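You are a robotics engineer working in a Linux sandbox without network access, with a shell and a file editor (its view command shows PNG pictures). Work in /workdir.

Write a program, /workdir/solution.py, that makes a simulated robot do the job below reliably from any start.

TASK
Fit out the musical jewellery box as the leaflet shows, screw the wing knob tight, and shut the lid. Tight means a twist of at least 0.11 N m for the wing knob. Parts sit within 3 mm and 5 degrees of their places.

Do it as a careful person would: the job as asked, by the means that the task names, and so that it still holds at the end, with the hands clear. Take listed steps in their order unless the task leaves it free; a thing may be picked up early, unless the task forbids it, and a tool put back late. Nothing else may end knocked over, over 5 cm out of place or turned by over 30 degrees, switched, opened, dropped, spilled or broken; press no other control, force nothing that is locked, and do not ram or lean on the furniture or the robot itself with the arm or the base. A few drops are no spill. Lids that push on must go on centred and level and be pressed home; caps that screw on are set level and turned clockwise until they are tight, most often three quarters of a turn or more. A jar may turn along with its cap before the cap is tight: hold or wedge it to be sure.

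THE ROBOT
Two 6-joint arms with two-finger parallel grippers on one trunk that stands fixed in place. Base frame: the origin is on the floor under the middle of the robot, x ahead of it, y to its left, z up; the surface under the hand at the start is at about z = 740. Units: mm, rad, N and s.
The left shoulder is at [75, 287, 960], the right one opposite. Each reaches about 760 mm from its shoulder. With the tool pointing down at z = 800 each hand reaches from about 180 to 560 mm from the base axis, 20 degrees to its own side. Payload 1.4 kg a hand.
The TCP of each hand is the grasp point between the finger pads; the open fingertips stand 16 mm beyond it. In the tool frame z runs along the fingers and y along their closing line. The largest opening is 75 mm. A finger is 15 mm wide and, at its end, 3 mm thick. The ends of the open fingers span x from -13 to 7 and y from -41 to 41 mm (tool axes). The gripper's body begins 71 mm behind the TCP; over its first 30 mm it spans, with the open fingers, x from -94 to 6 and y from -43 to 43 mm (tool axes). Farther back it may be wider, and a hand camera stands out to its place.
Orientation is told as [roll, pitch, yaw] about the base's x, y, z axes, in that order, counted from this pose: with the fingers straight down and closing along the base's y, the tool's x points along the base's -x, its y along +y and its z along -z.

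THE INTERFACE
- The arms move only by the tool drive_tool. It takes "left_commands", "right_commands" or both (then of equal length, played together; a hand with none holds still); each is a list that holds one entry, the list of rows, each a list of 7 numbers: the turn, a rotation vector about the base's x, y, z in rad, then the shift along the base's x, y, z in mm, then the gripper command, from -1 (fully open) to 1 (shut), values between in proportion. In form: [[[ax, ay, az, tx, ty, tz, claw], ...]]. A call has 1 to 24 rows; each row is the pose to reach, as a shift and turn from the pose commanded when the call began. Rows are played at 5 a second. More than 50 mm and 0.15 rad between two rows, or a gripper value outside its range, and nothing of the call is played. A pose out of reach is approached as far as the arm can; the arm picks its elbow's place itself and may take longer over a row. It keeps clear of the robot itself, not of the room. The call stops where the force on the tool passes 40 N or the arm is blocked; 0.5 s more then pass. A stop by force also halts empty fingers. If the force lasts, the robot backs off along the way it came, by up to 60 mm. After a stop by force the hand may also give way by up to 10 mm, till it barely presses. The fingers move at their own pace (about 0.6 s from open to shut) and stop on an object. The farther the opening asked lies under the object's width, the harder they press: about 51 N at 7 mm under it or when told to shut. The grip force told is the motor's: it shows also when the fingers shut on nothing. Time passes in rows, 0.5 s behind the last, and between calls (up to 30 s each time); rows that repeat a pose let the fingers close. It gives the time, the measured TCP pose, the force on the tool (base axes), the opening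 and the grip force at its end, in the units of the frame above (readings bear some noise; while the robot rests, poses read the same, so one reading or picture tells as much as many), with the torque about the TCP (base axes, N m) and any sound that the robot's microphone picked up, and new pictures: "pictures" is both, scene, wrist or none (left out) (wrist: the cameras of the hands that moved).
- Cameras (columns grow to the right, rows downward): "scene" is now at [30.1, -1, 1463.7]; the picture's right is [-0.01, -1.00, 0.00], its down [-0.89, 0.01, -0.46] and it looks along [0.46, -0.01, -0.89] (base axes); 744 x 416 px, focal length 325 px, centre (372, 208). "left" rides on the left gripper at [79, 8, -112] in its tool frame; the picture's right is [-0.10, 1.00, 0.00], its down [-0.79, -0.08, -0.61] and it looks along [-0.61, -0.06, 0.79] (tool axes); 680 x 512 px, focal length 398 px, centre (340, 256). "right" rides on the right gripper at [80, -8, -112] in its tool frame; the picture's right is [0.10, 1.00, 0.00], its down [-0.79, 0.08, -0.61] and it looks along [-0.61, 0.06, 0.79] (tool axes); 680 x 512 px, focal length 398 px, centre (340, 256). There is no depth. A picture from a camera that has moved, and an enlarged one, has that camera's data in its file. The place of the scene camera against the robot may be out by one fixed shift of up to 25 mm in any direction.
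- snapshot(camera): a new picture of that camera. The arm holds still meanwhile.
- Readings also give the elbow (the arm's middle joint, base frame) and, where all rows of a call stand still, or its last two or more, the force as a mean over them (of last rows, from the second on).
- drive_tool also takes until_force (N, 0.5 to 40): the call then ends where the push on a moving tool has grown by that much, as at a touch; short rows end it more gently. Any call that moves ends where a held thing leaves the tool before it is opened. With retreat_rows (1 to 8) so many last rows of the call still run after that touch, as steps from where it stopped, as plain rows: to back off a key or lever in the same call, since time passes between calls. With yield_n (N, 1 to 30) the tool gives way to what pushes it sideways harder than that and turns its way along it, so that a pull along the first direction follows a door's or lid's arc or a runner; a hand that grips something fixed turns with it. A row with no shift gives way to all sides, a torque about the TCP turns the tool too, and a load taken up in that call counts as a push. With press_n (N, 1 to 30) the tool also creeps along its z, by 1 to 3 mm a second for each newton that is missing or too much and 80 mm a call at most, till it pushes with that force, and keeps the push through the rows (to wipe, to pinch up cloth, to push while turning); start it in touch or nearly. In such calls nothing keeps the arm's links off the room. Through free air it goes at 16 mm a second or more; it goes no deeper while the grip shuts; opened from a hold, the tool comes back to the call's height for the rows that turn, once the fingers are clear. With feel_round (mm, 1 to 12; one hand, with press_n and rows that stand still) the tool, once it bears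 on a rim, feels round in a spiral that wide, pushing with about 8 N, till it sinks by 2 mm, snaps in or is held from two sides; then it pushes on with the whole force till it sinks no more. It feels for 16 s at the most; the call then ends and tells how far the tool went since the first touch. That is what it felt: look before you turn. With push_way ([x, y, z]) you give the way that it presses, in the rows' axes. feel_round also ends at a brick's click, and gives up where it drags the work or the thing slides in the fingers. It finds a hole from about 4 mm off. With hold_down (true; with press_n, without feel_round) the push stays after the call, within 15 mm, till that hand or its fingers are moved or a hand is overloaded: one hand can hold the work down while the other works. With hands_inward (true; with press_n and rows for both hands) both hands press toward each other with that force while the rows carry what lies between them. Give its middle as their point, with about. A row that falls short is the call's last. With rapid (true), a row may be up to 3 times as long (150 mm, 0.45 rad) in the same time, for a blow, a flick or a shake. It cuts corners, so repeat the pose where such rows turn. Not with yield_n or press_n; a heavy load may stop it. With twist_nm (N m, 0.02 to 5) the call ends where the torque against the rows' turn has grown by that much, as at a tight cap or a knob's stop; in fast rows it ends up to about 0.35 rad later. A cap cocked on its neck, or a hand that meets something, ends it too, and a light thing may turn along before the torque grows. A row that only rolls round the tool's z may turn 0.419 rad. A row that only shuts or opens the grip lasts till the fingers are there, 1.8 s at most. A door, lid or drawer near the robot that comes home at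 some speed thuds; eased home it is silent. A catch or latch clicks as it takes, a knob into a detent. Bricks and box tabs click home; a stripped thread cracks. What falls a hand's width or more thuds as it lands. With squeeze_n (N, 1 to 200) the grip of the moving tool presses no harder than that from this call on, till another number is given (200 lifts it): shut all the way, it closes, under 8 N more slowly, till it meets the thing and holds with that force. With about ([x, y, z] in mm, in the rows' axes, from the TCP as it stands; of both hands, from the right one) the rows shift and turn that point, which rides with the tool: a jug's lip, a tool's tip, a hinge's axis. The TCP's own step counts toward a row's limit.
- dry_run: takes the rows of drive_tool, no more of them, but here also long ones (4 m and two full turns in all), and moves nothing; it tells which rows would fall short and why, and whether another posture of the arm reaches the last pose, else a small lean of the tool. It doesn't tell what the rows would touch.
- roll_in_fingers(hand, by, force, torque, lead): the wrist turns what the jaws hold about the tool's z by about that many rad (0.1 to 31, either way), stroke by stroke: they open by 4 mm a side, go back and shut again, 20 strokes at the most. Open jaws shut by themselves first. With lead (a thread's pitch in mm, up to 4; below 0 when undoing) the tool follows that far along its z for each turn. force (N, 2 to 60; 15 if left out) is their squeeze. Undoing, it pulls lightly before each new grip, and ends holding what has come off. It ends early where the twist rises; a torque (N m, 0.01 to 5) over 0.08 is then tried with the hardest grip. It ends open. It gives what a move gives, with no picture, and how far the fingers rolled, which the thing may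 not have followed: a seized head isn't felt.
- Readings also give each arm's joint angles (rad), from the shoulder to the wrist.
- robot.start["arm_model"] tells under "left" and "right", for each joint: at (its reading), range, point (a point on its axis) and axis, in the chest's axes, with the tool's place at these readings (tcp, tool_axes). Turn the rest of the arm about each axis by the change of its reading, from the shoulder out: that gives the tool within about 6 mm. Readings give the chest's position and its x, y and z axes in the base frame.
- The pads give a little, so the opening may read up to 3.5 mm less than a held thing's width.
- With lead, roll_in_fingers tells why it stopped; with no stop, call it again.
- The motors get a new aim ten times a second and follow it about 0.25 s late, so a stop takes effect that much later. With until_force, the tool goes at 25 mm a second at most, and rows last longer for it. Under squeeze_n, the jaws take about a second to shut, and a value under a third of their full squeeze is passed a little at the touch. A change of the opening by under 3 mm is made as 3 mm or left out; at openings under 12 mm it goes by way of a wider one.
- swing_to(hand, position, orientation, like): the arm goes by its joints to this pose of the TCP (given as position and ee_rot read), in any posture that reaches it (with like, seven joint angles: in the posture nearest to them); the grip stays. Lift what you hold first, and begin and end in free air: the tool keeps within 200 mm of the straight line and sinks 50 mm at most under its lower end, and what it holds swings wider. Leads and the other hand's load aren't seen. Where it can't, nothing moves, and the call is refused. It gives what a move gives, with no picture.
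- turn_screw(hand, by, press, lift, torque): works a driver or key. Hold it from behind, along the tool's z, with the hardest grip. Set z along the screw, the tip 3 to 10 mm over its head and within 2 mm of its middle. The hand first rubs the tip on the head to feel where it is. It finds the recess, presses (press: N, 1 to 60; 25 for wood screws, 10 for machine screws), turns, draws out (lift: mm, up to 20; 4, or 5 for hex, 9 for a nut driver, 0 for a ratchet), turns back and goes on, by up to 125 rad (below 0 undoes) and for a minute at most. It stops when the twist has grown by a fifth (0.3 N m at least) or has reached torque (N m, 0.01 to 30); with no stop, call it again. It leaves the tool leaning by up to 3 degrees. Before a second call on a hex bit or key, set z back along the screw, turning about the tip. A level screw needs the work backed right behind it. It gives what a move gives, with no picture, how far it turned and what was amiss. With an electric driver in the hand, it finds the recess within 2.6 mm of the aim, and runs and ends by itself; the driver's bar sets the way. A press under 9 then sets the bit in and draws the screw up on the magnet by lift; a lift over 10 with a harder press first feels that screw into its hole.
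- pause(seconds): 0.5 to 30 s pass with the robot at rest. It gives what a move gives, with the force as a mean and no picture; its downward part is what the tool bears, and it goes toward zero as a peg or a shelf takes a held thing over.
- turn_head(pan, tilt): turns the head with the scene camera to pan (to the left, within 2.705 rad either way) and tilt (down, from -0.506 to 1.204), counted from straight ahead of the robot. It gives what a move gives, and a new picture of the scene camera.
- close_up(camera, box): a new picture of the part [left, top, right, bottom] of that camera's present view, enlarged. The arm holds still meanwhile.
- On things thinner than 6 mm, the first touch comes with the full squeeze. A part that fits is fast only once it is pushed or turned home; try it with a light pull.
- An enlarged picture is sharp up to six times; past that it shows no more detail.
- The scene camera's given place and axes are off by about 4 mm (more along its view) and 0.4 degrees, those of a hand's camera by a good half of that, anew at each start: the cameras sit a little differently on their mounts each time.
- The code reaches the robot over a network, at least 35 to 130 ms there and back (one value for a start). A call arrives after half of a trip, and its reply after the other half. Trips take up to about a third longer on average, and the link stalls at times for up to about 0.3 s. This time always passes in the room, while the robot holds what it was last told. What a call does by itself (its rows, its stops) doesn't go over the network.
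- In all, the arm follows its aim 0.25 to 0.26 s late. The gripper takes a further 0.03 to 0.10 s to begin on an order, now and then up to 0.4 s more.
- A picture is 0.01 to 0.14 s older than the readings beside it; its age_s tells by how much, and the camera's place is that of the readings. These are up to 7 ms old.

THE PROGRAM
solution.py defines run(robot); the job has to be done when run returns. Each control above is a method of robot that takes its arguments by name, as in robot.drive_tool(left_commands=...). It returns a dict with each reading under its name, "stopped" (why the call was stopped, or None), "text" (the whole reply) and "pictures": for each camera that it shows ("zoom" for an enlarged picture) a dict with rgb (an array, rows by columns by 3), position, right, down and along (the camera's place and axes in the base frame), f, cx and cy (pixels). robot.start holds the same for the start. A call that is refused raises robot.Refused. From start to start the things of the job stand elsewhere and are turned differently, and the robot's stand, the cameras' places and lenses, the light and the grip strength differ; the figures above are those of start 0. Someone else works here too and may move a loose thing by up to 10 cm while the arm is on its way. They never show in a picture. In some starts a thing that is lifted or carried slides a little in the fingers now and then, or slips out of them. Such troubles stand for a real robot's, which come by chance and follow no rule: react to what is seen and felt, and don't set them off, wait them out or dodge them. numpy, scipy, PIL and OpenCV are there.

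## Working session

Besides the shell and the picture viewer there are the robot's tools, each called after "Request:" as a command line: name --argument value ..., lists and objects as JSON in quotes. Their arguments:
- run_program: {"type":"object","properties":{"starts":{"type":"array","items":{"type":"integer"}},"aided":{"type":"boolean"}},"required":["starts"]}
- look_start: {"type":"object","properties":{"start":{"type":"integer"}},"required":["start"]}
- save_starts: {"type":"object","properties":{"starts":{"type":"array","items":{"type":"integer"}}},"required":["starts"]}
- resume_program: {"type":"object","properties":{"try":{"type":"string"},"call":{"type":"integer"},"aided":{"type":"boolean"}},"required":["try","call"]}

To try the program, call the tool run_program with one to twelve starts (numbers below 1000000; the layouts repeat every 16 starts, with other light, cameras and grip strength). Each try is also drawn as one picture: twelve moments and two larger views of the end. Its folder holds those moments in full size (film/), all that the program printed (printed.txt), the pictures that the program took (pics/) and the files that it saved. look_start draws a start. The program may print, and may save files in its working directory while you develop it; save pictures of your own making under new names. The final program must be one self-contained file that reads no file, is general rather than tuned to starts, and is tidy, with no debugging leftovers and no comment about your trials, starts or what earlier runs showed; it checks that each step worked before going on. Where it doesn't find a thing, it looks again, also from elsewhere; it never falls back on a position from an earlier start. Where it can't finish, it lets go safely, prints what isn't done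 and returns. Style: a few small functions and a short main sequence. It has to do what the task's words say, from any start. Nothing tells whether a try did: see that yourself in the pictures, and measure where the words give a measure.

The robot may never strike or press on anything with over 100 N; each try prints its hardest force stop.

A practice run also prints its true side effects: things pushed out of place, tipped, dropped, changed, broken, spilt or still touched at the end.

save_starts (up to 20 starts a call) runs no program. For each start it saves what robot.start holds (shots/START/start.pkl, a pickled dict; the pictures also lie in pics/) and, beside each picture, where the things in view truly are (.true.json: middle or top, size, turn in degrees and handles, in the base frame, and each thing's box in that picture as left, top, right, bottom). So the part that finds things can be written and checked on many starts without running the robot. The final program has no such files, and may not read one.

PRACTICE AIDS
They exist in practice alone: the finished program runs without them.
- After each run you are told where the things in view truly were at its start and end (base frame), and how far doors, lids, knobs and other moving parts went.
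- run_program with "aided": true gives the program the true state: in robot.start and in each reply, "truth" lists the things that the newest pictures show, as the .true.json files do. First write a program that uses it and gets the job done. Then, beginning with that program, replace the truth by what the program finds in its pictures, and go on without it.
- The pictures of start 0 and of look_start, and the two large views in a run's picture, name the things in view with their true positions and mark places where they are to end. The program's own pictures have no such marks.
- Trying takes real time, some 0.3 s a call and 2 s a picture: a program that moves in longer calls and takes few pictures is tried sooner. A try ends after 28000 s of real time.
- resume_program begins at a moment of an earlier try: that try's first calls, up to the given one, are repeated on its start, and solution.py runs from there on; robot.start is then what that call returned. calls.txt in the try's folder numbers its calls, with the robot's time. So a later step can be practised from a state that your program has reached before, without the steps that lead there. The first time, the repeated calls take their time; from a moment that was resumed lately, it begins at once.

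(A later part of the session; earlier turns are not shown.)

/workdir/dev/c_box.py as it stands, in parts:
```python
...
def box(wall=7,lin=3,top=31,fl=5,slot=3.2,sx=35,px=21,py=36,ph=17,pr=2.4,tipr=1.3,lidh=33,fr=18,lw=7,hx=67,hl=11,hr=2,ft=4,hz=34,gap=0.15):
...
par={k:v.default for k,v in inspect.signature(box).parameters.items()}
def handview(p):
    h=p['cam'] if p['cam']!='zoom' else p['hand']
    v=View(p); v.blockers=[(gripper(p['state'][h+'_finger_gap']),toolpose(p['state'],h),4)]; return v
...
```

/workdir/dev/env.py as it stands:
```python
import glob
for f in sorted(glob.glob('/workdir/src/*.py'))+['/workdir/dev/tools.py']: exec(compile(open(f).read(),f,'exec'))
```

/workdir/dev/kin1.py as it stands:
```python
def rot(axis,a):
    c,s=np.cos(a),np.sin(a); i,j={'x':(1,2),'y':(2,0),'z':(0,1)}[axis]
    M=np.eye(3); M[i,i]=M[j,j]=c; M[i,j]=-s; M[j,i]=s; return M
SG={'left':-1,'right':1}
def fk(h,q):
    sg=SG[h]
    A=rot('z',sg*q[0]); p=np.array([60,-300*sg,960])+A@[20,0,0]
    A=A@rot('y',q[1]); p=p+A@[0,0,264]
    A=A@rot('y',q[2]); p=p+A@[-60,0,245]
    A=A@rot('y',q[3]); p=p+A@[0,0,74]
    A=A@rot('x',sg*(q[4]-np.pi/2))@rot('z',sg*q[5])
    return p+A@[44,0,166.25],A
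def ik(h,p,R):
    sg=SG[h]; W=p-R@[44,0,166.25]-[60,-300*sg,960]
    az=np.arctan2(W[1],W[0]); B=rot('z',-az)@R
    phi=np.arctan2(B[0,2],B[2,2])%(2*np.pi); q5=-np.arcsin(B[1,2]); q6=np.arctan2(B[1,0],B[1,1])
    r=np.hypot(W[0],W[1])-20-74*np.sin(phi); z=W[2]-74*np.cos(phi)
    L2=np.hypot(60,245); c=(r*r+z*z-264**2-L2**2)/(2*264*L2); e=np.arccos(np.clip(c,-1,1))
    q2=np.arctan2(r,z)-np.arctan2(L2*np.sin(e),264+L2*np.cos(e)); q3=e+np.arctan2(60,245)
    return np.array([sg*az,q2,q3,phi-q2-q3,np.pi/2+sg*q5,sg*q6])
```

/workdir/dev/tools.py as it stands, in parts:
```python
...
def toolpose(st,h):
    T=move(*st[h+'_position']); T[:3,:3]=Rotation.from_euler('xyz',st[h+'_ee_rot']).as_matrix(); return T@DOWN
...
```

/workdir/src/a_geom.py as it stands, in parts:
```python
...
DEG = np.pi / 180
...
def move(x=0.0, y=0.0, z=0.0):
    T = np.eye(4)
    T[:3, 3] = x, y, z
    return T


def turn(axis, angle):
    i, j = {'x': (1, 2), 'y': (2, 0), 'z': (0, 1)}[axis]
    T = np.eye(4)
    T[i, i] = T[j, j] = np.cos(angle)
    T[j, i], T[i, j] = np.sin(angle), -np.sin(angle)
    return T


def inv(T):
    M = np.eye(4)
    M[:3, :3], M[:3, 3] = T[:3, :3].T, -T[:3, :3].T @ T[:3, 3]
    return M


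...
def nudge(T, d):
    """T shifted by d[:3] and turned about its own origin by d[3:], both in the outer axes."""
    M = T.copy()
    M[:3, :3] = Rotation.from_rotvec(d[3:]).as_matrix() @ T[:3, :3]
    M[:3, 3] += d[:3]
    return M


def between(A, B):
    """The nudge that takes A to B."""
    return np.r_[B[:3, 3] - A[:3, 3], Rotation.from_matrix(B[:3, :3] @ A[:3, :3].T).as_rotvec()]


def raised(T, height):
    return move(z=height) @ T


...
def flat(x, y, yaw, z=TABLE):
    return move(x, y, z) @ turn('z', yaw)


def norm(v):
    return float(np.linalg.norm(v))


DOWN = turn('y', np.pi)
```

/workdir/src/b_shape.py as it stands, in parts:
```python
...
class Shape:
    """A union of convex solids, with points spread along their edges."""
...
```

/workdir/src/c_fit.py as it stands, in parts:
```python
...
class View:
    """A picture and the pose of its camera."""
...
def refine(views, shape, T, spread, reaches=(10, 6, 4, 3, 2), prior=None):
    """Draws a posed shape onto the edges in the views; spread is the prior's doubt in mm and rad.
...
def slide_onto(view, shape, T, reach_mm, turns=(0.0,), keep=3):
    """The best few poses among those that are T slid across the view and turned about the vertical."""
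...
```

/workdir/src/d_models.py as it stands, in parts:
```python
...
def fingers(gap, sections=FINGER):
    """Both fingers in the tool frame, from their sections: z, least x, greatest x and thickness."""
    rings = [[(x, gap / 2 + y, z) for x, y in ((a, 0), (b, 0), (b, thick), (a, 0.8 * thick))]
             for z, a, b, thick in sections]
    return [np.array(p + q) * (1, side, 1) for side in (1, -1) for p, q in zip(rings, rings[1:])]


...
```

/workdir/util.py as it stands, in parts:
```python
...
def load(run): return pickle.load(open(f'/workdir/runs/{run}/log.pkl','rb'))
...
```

View /tmp/a.png

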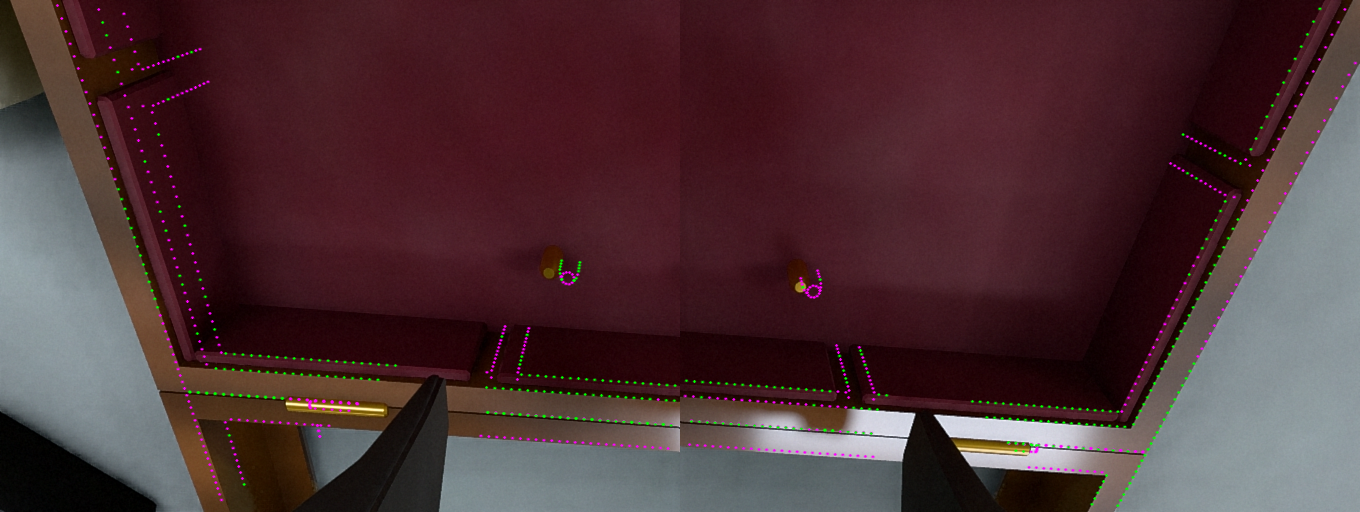

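```bash
cd /workdir; cat > dev/c_err.py <<'E'
__name__='x'
exec(open('/workdir/dev/c_box.py').read())
exec(open('/workdir/dev/kin1.py').read())
par.update(top=31,py=37.5,px=21,ph=17.3,lidh=33,ft=3.5,fr=17,hx=71.3,hl=10,hr=1.8,hz=35,tipr=1.5,fl=5)
S=Shape(box(**par),3)
F=pickle.load(open('/tmp/boxfits.pkl','rb'))
FS=Shape(fingers(75,FINGER[:3]),1.5,170)
T0=flat(440,-55,-90*DEG); out={}
for key in [(r,h) for r in ('008_start0','008_start16') for h in ('right','left')]:
    FF=[f for f in F if (f[3],f[2])==key]; h=key[1]; ds=[]
    for T,p,_,_,_ in FF[:5]:
        v=View(p); M=toolpose(p['state'],h)
        c=slide_onto(v,FS,M,7); M2,sup,_=refine([v],FS,c[0],(3,3,3,.004,.004,.004),prior=M); ds.append(between(np.eye(4),inv(M)@M2))
    print(key,dd(np.median(ds,0)),dd(np.std(ds,0))); E=nudge(np.eye(4),np.median(ds,0)); out[key]=[]
    for T,p,_,_,sup in FF:
        v=handview(p); T,sup,_=refine([v],S,T,(20,20,20,.1,.1,.1),(4,3,2,2))
        M=toolpose(p['state'],h); Mt=T0@inv(T)@M@E
        q=ik(h,M[:3,3],M[:3,:3]); qt=ik(h,Mt[:3,3],Mt[:3,:3])
        if sup>.6:
            out[key].append((q,M,Mt))
            if len(out[key])<8: print('  ',q.round(1),dd(between(M,Mt)).round(1),(1000*(qt-q)).round(0),'tool',dd(between(np.eye(4),inv(M)@Mt)).round(1))
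pickle.dump(out,open('/tmp/err.pkl','wb'))
E
python3 dev/c_err.py
```

```text
('008_start0', 'right') [ 0.18 -0.79 -3.37 -0.07  0.16 -0.04] [0.62 0.49 0.13 0.02 0.05 0.02]
   [0.4 0.9 1.  1.3 1.5 0.9] [ 1.1  2.5 -1.6  0.3 -1.5 -0.6] [  4. -25.  45. -47.   2.  16.] tool [ 0.2  2.9  1.3 -1.2 -1.   0.6]
   [ 0.6  0.7  1.3  1.2  1.6 -1. ] [-0.2  3.1 -2.   0.4 -1.5 -0.9] [  8. -13.  28. -39.   8.  25.] tool [-3.2  0.   1.8  1.4 -0.4  1. ]
   [0.5 0.7 1.4 0.8 1.4 0.2] [-0.   1.7 -0.5  0.1 -1.1 -0.6] [  6. -15.  28. -33.  12.  14.] tool [-0.4  1.5  0.9  0.4 -1.2  0.2]
   [0.3 0.7 1.4 0.9 1.4 1.5] [-0.1  0.9  0.3  0.  -1.2 -0.7] [  5. -21.  36. -37.   7.  17.] tool [ 0.9  0.2 -0.1 -1.2 -0.4  0.5]
   [0.3 0.7 1.3 0.9 1.5 1.3] [-0.2  0.3  0.9  0.2 -1.1 -0.9] [  3. -23.  39. -36.   6.  17.] tool [ 0.4  0.2 -0.9 -1.  -0.6  0.8]
   [ 0.5  0.6  1.6  0.8  1.2 -0.7] [ 1.2  1.3 -0.5 -0.1 -1.1 -0.8] [  6. -11.  18. -30.  14.  20.] tool [-1.4 -0.8  0.9  1.2 -0.4  0.3]
   [ 0.6  0.4  1.9  0.5  1.6 -0.1] [-0.5  2.3  1.1  0.4 -1.1 -0.6] [  8. -13.  16. -22.  10.  18.] tool [-1.3  2.1 -0.9  0.5 -1.   0.6]
('008_start0', 'left') [ 1.64 -0.34 -1.25 -0.02  0.1  -0.08] [0.26 0.19 0.26 0.04 0.05 0.02]
   [0.5 0.9 1.  1.1 1.3 0.1] [-0.8  0.3 -0.8  0.8 -0.4  0.9] [  4. -10.  18. -13.  17.  19.] tool [ 0.9  0.2  0.7 -0.9 -0.3 -0.7]
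   [ 0.7  0.8  1.2  0.9  1.4 -0.6] [-1.9  0.  -1.2  0.4 -0.   0.9] [ 5. -1.  7. -4. 11. 19.] tool [ 0.9 -1.8  1.  -0.4  0.4 -0.8]
   [0.6 0.8 1.2 1.1 1.5 1.8] [ 0.6 -0.  -0.9  0.9 -1.   0.8] [  7.  -8.  13. -12.  21.  23.] tool [-0.2 -0.6  0.8  0.7 -1.1 -0.8]
   [0.8 0.9 1.1 0.8 1.7 0. ] [-0.6  1.4 -0.9  0.  -0.4  1.1] [  1.  -7.  18. -13.  12.  17.] tool [ 1.6  0.7  0.4 -0.7 -0.1 -0.9]
   [0.8 0.9 1.  1.  1.5 1.4] [ 0.2  2.5 -2.4  0.5 -0.8  0.9] [  2. -16.  35. -23.  19.  14.] tool [-1.7  2.4  1.9  0.  -1.1 -0.7]
   [ 0.6  0.8  1.4  0.9  1.1 -0.9] [-0.7  1.7 -1.2  1.1 -0.1  0.8] [ 3.  0.  3. -1. 17. 19.] tool [ 2.1 -0.5  0.7 -0.4  0.9 -0.9]
   [1.  1.  0.9 0.9 1.8 0.5] [-2.5  0.7 -2.1  0.1 -0.6  0.4] [  7. -12.  33. -22.  14.  11.] tool [ 3.1 -0.6  0.9 -0.5 -0.5 -0.3]
('008_start16', 'right') [-1.37  2.03 -1.93 -0.05  0.03 -0.02] [0.58 0.54 0.21 0.02 0.04 0.01]
   [0.4 0.9 1.  1.3 1.5 0.9] [ 0.6  3.  -1.9  0.2 -1.8 -0.5] [  7. -30.  54. -55.   5.  16.] tool [ 0.9  3.   1.6 -1.2 -1.3  0.5]
   [ 0.6  0.7  1.3  1.2  1.6 -1. ] [-0.4  1.1 -1.6 -0.  -1.2 -0.7] [  6. -11.  24. -29.  10.  20.] tool [-1.3  0.3  1.5  1.1  0.   0.8]
   [0.5 0.7 1.4 0.8 1.4 0.1] [-1.1  0.6 -0.6  0.1 -0.8 -0.4] [  4. -16.  30. -29.   7.   9.] tool [ 0.9  0.8  0.6  0.2 -0.8  0.2]
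   [0.3 0.7 1.4 0.9 1.4 1.5] [ 0.4 -0.1  0.8  0.5 -1.3 -0.7] [ -0. -24.  40. -42.   0.  12.] tool [-0.1  0.5 -0.7 -1.4 -0.1  0.5]
   [0.3 0.7 1.3 0.9 1.5 1.3] [-0.   0.3  1.2  0.5 -1.2 -0.7] [  0. -24.  40. -39.  -1.  13.] tool [ 0.3  0.4 -1.2 -1.3 -0.3  0.6]
   [ 0.5  0.6  1.6  0.8  1.2 -0.7] [ 0.3 -0.3 -0.6 -0.5 -0.9 -0.7] [  5. -11.  18. -23.  17.  16.] tool [ 0.3 -0.5  0.4  1.2  0.   0.3]
   [ 0.6  0.4  1.9  0.5  1.6 -0.1] [-0.7  0.6  0.8  0.3 -0.8 -0.7] [  4. -12.  16. -17.   8.  14.] tool [-0.1  0.9 -0.8  0.4 -0.8  0.6]
('008_start16', 'left') [ 1.2   0.62  0.66  0.08  0.01 -0.03] [0.28 0.11 0.11 0.05 0.04 0.04]
   [0.5 0.9 1.  1.1 1.3 0.1] [-0.6  0.3  0.1  1.2 -0.2  1.1] [ 5. -4.  4.  0. 22. 24.] tool [ 0.6 -0.  -0.1 -1.2 -0.  -1.1]
   [ 0.7  0.8  1.2  0.9  1.4 -0.6] [-2.   0.6 -0.8  0.6 -0.2  1.2] [ 6. -3.  9. -4. 17. 24.] tool [ 1.3 -1.8  0.5 -0.7  0.6 -1.1]
   [0.6 0.8 1.2 1.1 1.5 1.8] [ 0.7  0.1 -0.3  0.7 -0.8  1.2] [  6.  -8.  12. -10.  17.  27.] tool [-0.3 -0.6  0.2  0.6 -0.9 -1.2]
   [0.8 0.9 1.1 0.8 1.7 0. ] [-0.5  1.7 -0.2  0.3 -0.5  1.5] [ 2. -5. 11. -5. 20. 24.] tool [ 1.5  1.  -0.2 -1.1  0.  -1.3]
   [0.8 0.9 1.  1.  1.5 1.4] [ 0.1  2.6 -1.5  0.7 -0.4  1.3] [  2. -11.  23.  -9.  17.  21.] tool [-1.6  2.3  1.  -0.3 -0.9 -1.1]
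   [ 0.6  0.8  1.4  0.9  1.2 -0.9] [-0.6  2.1 -0.1  1.4 -0.1  1.2] [ 4. -1.  1.  2. 22. 25.] tool [ 2.  -0.6 -0.5 -0.6  1.1 -1.3]
   [1.  1.  1.  0.9 1.8 0.5] [-3.6  1.6 -0.4  0.  -0.4  0.7] [  7. -20.  39. -19.  13.  17.] tool [ 3.8 -0.2 -1.1 -0.5 -0.3 -0.6]
```

```bash
cd /workdir; cat > src/e_arm.py <<'E'


# ---------------------------------------------------------------- the arms

SIDE = {'left': -1, 'right': 1}
LOW = np.array([-2.58, -1.53, 0.42, -1.535, 0.035, -2.059])
HIGH = np.array([3.01, 2.05, 3.05, 1.535, 3.106, 2.059])
SLACK = np.array([0.006, 0.022, 0.019, 0.015, 0.012, 0.011])  # rad by which friction holds a joint back
WRIST_TO_TCP = move(44, 0, 166.25)


def forward(side, q):
    s = SIDE[side]
    return (move(60, -300 * s, 960) @ turn('z', s * q[0]) @ move(20) @ turn('y', q[1]) @ move(z=264)
            @ turn('y', q[2]) @ move(-60, 0, 245) @ turn('y', q[3]) @ move(z=74)
            @ turn('x', s * (q[4] - np.pi / 2)) @ turn('z', s * q[5]) @ WRIST_TO_TCP)


def joints(side, T):
    """The joint angles for a tool pose; out of reach, the elbow comes out below its range."""
    s, forearm = SIDE[side], np.hypot(60, 245)
    wrist = (T @ inv(WRIST_TO_TCP))[:3, 3] - (60, -300 * s, 960)
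    swing = np.arctan2(wrist[1], wrist[0])
    B = turn('z', -swing) @ T
    pitch = np.arctan2(B[0, 2], B[2, 2]) % (2 * np.pi)
    out, up = np.hypot(*wrist[:2]) - 20 - 74 * np.sin(pitch), wrist[2] - 74 * np.cos(pitch)
    c = (out ** 2 + up ** 2 - 264 ** 2 - forearm ** 2) / (2 * 264 * forearm)
    bend = np.arccos(np.clip(c, -1, 1))
    shoulder = np.arctan2(out, up) - np.arctan2(forearm * np.sin(bend), 264 + forearm * np.cos(bend))
    elbow = bend + np.arctan2(60, 245)
    return np.array([s * swing, shoulder, elbow - max(c - 1, 0), pitch - shoulder - elbow,
                     np.pi / 2 - s * np.arcsin(np.clip(B[1, 2], -1, 1)), s * np.arctan2(B[1, 0], B[1, 1])])


def leeway(q):
    return float(np.minimum(q - LOW, HIGH - q).min())
E
cat > dev/base1.py <<'E'

import pickle
class Rec:
    """logs every call"""
    def __init__(s,robot): s._r=robot; s.start=robot.start; s.Refused=robot.Refused; s.log=[]; s.tag=None; s.state={k:v for k,v in robot.start.items() if k!='pictures'}
    def __getattr__(s,name):
        def f(**kw):
            r=getattr(s._r,name)(**kw)
            if 'left_position' in r: s.state={k:v for k,v in r.items() if k!='pictures'}
            s.log.append(dict(name=name,tag=s.tag,kw=kw,r=r,state=s.state)); return r
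        return f
    def save(s): pickle.dump(s.log,open('log.pkl','wb'))
np.set_printoptions(suppress=True,linewidth=200,precision=2)
def dd(d): return np.r_[d[:3],d[3:]/DEG].round(2)
E
cat > dev/e4.py <<'E'
class A:
    def __init__(s,R,h): s.R=R; s.h=h; s.aim=s.read(); s.claw=-1
    def read(s):
        T=move(*s.R.state[s.h+'_position']); T[:3,:3]=Rotation.from_euler('xyz',s.R.state[s.h+'_ee_rot']).as_matrix(); return T@DOWN
    def q(s): return joints(s.h,s.read())
    def play(s,qs,**kw):
        P=[forward(s.h,q) for q in qs]
        for i in range(0,len(P),24):
            rows=[list(np.roll(between(s.aim,T),3))+[s.claw] for T in P[i:i+24]]
            r=s.R.drive_tool(**{s.h+'_commands':[rows]},**kw); s.aim=P[i:i+24][-1]
            ex=[k for k in r if 'reach' in k]
            if r['stopped'] or ex: print('!!',r['stopped'],[r[k] for k in ex]); s.aim=s.read(); return r
        return r
    def go(s,T,step=22):
        q0,q1=s.q(),joints(s.h,T); d=between(s.read(),T)
        n=int(np.ceil(max(norm(d[:3])/step,norm(d[3:])/0.075,2)))+1
        u=np.sign(q1-q0)*SLACK*np.minimum(1,np.abs(q1-q0)/0.01)*.85
        u0=joints(s.h,s.aim)-q0
        t=np.arange(1,n+1)/n; t=t*t*(3-2*t)*.6+.4*t
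        return s.play([q0+(u+u0)/2]+[q0+(q1-q0)*a+u for a in t]+[q1+u])
    def settle(s,T,rec,n=8,mode=0):
        qt=joints(s.h,T); prev=None
        for it in range(n):
            q=s.q(); e=qt-q; u=joints(s.h,s.aim)-q
            rec.append((it,between(s.read(),T),e,u,q))
            sg=np.sign(e); act=np.abs(e)>np.array([.0005,.0005,.0007,.001,.001,.002])
            stuck=(np.abs(q-prev)<0.3*np.abs(e)) if prev is not None else np.zeros(6,bool)
            push=np.where(sg*u>0.6*SLACK,sg*u+stuck*0.1*SLACK,0.7*SLACK)
            un=np.where(act,sg*push+e*0.9,0.5*u)
            prev=q; s.play([q+un]*(1+mode))
def run(robot):
    R=Rec(robot); rec=[]
    try:
        a=A(R,'right'); rng=np.random.default_rng(0)
        for k in range(16):
            while True:
                T=flat(*(np.array([400,-200])+rng.uniform(-1,1,2)*[110,130]),rng.uniform(-.9,.9),850)@turn('y',rng.uniform(-.4,0))@DOWN
                if leeway(joints('right',T))>.08: break
            a.go(T); r=[]; a.settle(T,r,mode=k%2); rec.append(r)
            T=raised(T,-8); a.go(T,4); r=[]; a.settle(T,r,n=5,mode=k%2); rec.append(r)
    finally: R.save(); pickle.dump(rec,open('rec.pkl','wb'))
E
cat src/a_geom.py src/e_arm.py dev/base1.py dev/e4.py > solution.py
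```

```text
(no output)
```

Request:
run_program --starts '[1]'

```text
start 1: the program ran to its end; ended at 265 s after 240 calls; force stops 0; side effects: none; picture: runs/009_start1/film.png
truly, at the start (base frame, mm): jewellery box middle [396.0, -146.0, 757.0], turned -88.0 degrees; long divider middle [308.0, 95.0, 761.0], turned 4.0 degrees; short divider middle [311.0, 50.0, 761.0], turned 4.0 degrees; short divider middle [314.0, 5.0, 761.0], turned 4.0 degrees; music movement middle [377.0, -442.0, 757.0], turned 125.0 degrees; movement cover middle [295.0, 251.0, 756.0], turned 24.0 degrees; ring roll middle [254.0, -191.0, 757.0], turned -143.0 degrees; ring roll middle [243.0, -56.0, 757.0], turned 59.0 degrees; ring roll middle [198.0, -496.0, 757.0], turned -44.0 degrees; watch pillow middle [405.0, -341.0, 757.0], turned 46.0 degrees; watch pillow middle [251.0, -401.0, 757.0], turned 40.0 degrees; earring pad middle [512.0, -415.0, 755.0], turned -5.0 degrees; wing knob middle [515.0, 143.0, 746.0], turned -45.0 degrees; divider rack middle [311.0, 50.0, 748.0], turned -86.0 degrees; parts rest middle [318.0, 261.0, 747.0], turned 24.0 degrees; jewellery box glass lid middle [530.0, -141.0, 753.0], turned to 180.0 degrees (shut 0.0, open 180.0)
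truly, at the end (base frame, mm): jewellery box middle [396.0, -146.0, 757.0], turned -88.0 degrees; long divider middle [308.0, 95.0, 761.0], turned 4.0 degrees; short divider middle [311.0, 50.0, 761.0], turned 4.0 degrees; short divider middle [314.0, 5.0, 761.0], turned 4.0 degrees; music movement middle [377.0, -442.0, 757.0], turned 125.0 degrees; movement cover middle [295.0, 251.0, 756.0], turned 24.0 degrees; ring roll middle [254.0, -191.0, 757.0], turned -143.0 degrees; ring roll middle [243.0, -56.0, 757.0], turned 59.0 degrees; ring roll middle [198.0, -496.0, 757.0], turned -44.0 degrees; watch pillow middle [405.0, -341.0, 757.0], turned 46.0 degrees; watch pillow middle [251.0, -401.0, 757.0], turned 40.0 degrees; earring pad middle [512.0, -415.0, 755.0], turned -5.0 degrees; wing knob middle [515.0, 143.0, 746.0], turned -45.0 degrees; divider rack middle [311.0, 50.0, 748.0], turned -86.0 degrees; jewellery box glass lid middle [530.0, -141.0, 753.0], turned to 180.0 degrees (shut 0.0, open 180.0); parts rest middle [318.0, 261.0, 747.0], turned 24.0 degrees
truly, parts that move: jewellery box glass lid turns from 0 (shut) to 180 (open) degrees: 180 at the start, 180 to 180 on the way, 180 at the end
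```

```bash
cd /workdir; python3 - <<'E'
exec(open('dev/env.py').read())
import glob
rec=pickle.load(open(sorted(glob.glob('runs/*/rec.pkl'))[-1],'rb'))
for k,r in enumerate(rec[:20]): print(k,k//2%2,np.array([norm(x[1][:3]) for x in r]).round(1),np.array([norm(x[1][3:])/DEG for x in r]).round(2))
for k in (0,1,2,3):
    for it,d,e,u,q in rec[k]: print(k,it,dd(d)[:3],(e*1000).round(1),(u*1000).round(0))
E
```

```text
0 0 [2.5 1.4 1.1 1.  1.5 1.6 1.2 1.3] [0.7  0.33 0.31 0.13 0.32 0.3  0.32 0.16]
1 0 [2.6 1.7 2.  1.2 1.3] [0.56 0.31 0.21 0.31 0.22]
2 1 [0.8 1.6 0.6 1.2 2.7 2.7 1.6 1.2] [0.43 0.01 0.06 0.22 0.34 0.41 0.24 0.24]
3 1 [2.3 1.4 1.9 3.8 2.9] [0.27 0.2  0.2  0.63 0.32]
4 0 [4.3 2.9 1.1 0.9 0.7 0.4 0.5 0.5] [0.89 0.47 0.34 0.29 0.07 0.3  0.2  0.12]
5 0 [2.8 1.5 1.2 1.  0.8] [0.6  0.25 0.14 0.14 0.14]
6 1 [1.6 1.  2.2 0.6 2.3 1.5 1.3 0.7] [0.31 0.15 0.17 0.14 0.27 0.29 0.22 0.17]
7 1 [1.2 1.6 0.9 1.8 0.9] [0.22 0.23 0.11 0.18 0.13]
8 0 [0.9 1.8 0.6 0.4 0.7 0.5 0.6 0.9] [0.44 0.45 0.15 0.07 0.2  0.11 0.07 0.07]
9 0 [1.1 0.6 1.2 0.5 1.2] [0.24 0.12 0.25 0.17 0.06]
10 1 [2.8 1.4 0.7 0.3 0.3 1.2 0.9 1.9] [0.53 0.3  0.3  0.06 0.06 0.18 0.06 0.48]
11 1 [3.5 2.3 2.  0.6 0.5] [0.76 0.29 0.75 0.3  0.19]
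12 0 [1.8 0.6 0.5 0.9 0.9 0.9 0.9 1.1] [0.13 0.15 0.26 0.2  0.19 0.04 0.17 0.06]
13 0 [1.4 2.1 0.7 0.6 1. ] [0.14 0.26 0.07 0.17 0.08]
14 1 [3.6 2.6 0.8 0.6 0.4 0.  0.8 0.8] [0.66 0.54 0.24 0.24 0.16 0.15 0.29 0.17]
15 1 [1.3 3.  0.8 1.5 0.6] [0.15 0.39 0.16 0.19 0.09]
16 0 [2.4 0.5 0.4 1.1 0.7 0.2 0.4 0.6] [0.82 0.2  0.08 0.26 0.17 0.04 0.17 0.1 ]
17 0 [3.8 3.  0.9 0.4 1.2] [0.69 0.44 0.21 0.13 0.33]
18 1 [1.1 1.1 0.7 1.2 1.4 1.3 1.1 0.5] [0.49 0.31 0.23 0.18 0.24 0.23 0.12 0.27]
19 1 [1.4 1.5 2.5 1.1 0.5] [0.45 0.23 0.36 0.27 0.2 ]
0 0 [1.93 0.34 1.5 ] [ 2.2 -3.3 -0.4 -5.   5.6  6.1] [  7.  15.  16. -18.  16.  15.]
0 1 [ 0.83 -0.46  1.  ] [-0.8 -3.4  1.2 -3.5  1.6 -0.5] [  6. -18.  10. -21.  17.  14.]
0 2 [-0.27  0.74  0.8 ] [ 1.  -1.4 -1.9  3.6 -3.  -3.4] [ -3. -22.  11. -17.  14.   4.]
0 3 [-0.57 -0.86  0.2 ] [-1.8 -1.2  0.7  2.1  0.3 -0.9] [  2. -23. -12.  12.  -8.  -8.]
0 4 [ 1.23  0.84 -0.2 ] [ 1.   1.  -0.1 -6.  -1.7 -1.4] [ -3. -24.  13.   6.  -6.  -5.]
0 5 [ 1.53 -0.56 -0.1 ] [-2.5  0.9 -0.1 -6.6 -1.  -2.1] [  2.  16.   7. -16.  -9.  -3.]
0 6 [0.63 0.34 0.9 ] [ 1.6 -3.   1.1 -3.1  2.  -0.8] [ -2.  15.   5. -20.  -7.  -8.]
0 7 [-0.37 -0.86  0.9 ] [-1.5 -2.  -1.2  4.6  1.4  0.2] [  3. -17.  12. -16.  10.  -3.]
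1 0 [ 2.23 -0.26  1.3 ] [-1.1 -2.7 -0.6 -7.2  0.8 -2.3] [  0.  16.  16. -20.   2.  -4.]
1 1 [0.83 0.74 1.3 ] [ 1.8 -2.4 -1.9 -0.1 -0.  -2.3] [ -2. -17.   7. -19.  -0. -10.]
1 2 [-0.57 -1.36  1.3 ] [-3.1 -3.3 -1.2  6.3  0.5 -0.2] [  1. -23. -14.  -3.   0. -11.]
1 3 [-1.07 -0.16 -0.6 ] [ 0.2  1.4  0.   3.6  0.2 -0.7] [ -4. -23. -14.  14.  -0.  -6.]
1 4 [-0.47 -0.26 -1.2 ] [0.3 3.2 0.4 0.  1.7 0.7] [-2. 18. -7. 13.  1. -2.]
2 0 [ 0.02 -0.28 -0.8 ] [-0.8 -0.8  4.6 -4.8 -2.7 -7.8] [  4.  18. -12.   8. -13. -17.]
2 1 [-0.48  1.22 -0.9 ] [ 2.7  0.9  1.9 -3.   0.3  2.7] [ -1. -14.  15. -13. -12. -14.]
2 2 [0.52 0.12 0.3 ] [-0.3  2.2 -5.2  2.9  0.1  0.8] [  4.  18.   9. -10.  -6.   8.]
2 3 [0.92 0.82 0.2 ] [ 0.3  1.4 -3.6 -1.4 -1.1  0.3] [  2.  19. -16.   9.  -4.   4.]
2 4 [-1.68 -0.78 -1.9 ] [-0.1 -0.9  9.7 -2.9 -0.5  0.1] [  1.  18.  -6. -13.  -9.   2.]
2 5 [-1.88  0.22 -1.9 ] [ 1.9  1.7  4.9  0.2 -0.8  0.2] [  2. -14.  17. -13.  -5.   1.]
2 6 [1.22 0.82 0.6 ] [-0.1  2.5 -7.2  1.1 -0.9  1.9] [ 4. 18. 10. -5. -2.  2.]
2 7 [0.92 0.52 0.5 ] [-0.4  0.5 -3.1 -0.9 -0.9  1.6] [  2.  18. -16.   9.  -1.   1.]
3 0 [-0.28  0.62 -2.2 ] [ 1.   7.6 -4.7  1.8 -1.1  1.1] [  1.  18.  11. -11.  -1.   2.]
3 1 [-0.08 -0.38 -1.3 ] [-1.   3.1 -0.3 -0.1 -0.6  1.1] [  3.  20. -13.  10.  -9.   1.]
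3 2 [-0.68  1.42 -1.1 ] [ 3.1  4.4 -3.4  1.7 -0.6  1.2] [ -1.  24. -10.   7.  -4.   1.]
3 3 [1.82 0.82 3.2 ] [-0.4 -5.9 -2.9 -1.8 -0.   2.4] [  4.  20. -16.   9.  -2.   2.]
3 4 [0.62 0.22 2.8 ] [-0.4 -5.9 -0.8  1.2 -0.6 -0.4] [  2. -21. -18.  -9.  -1.   7.]
```

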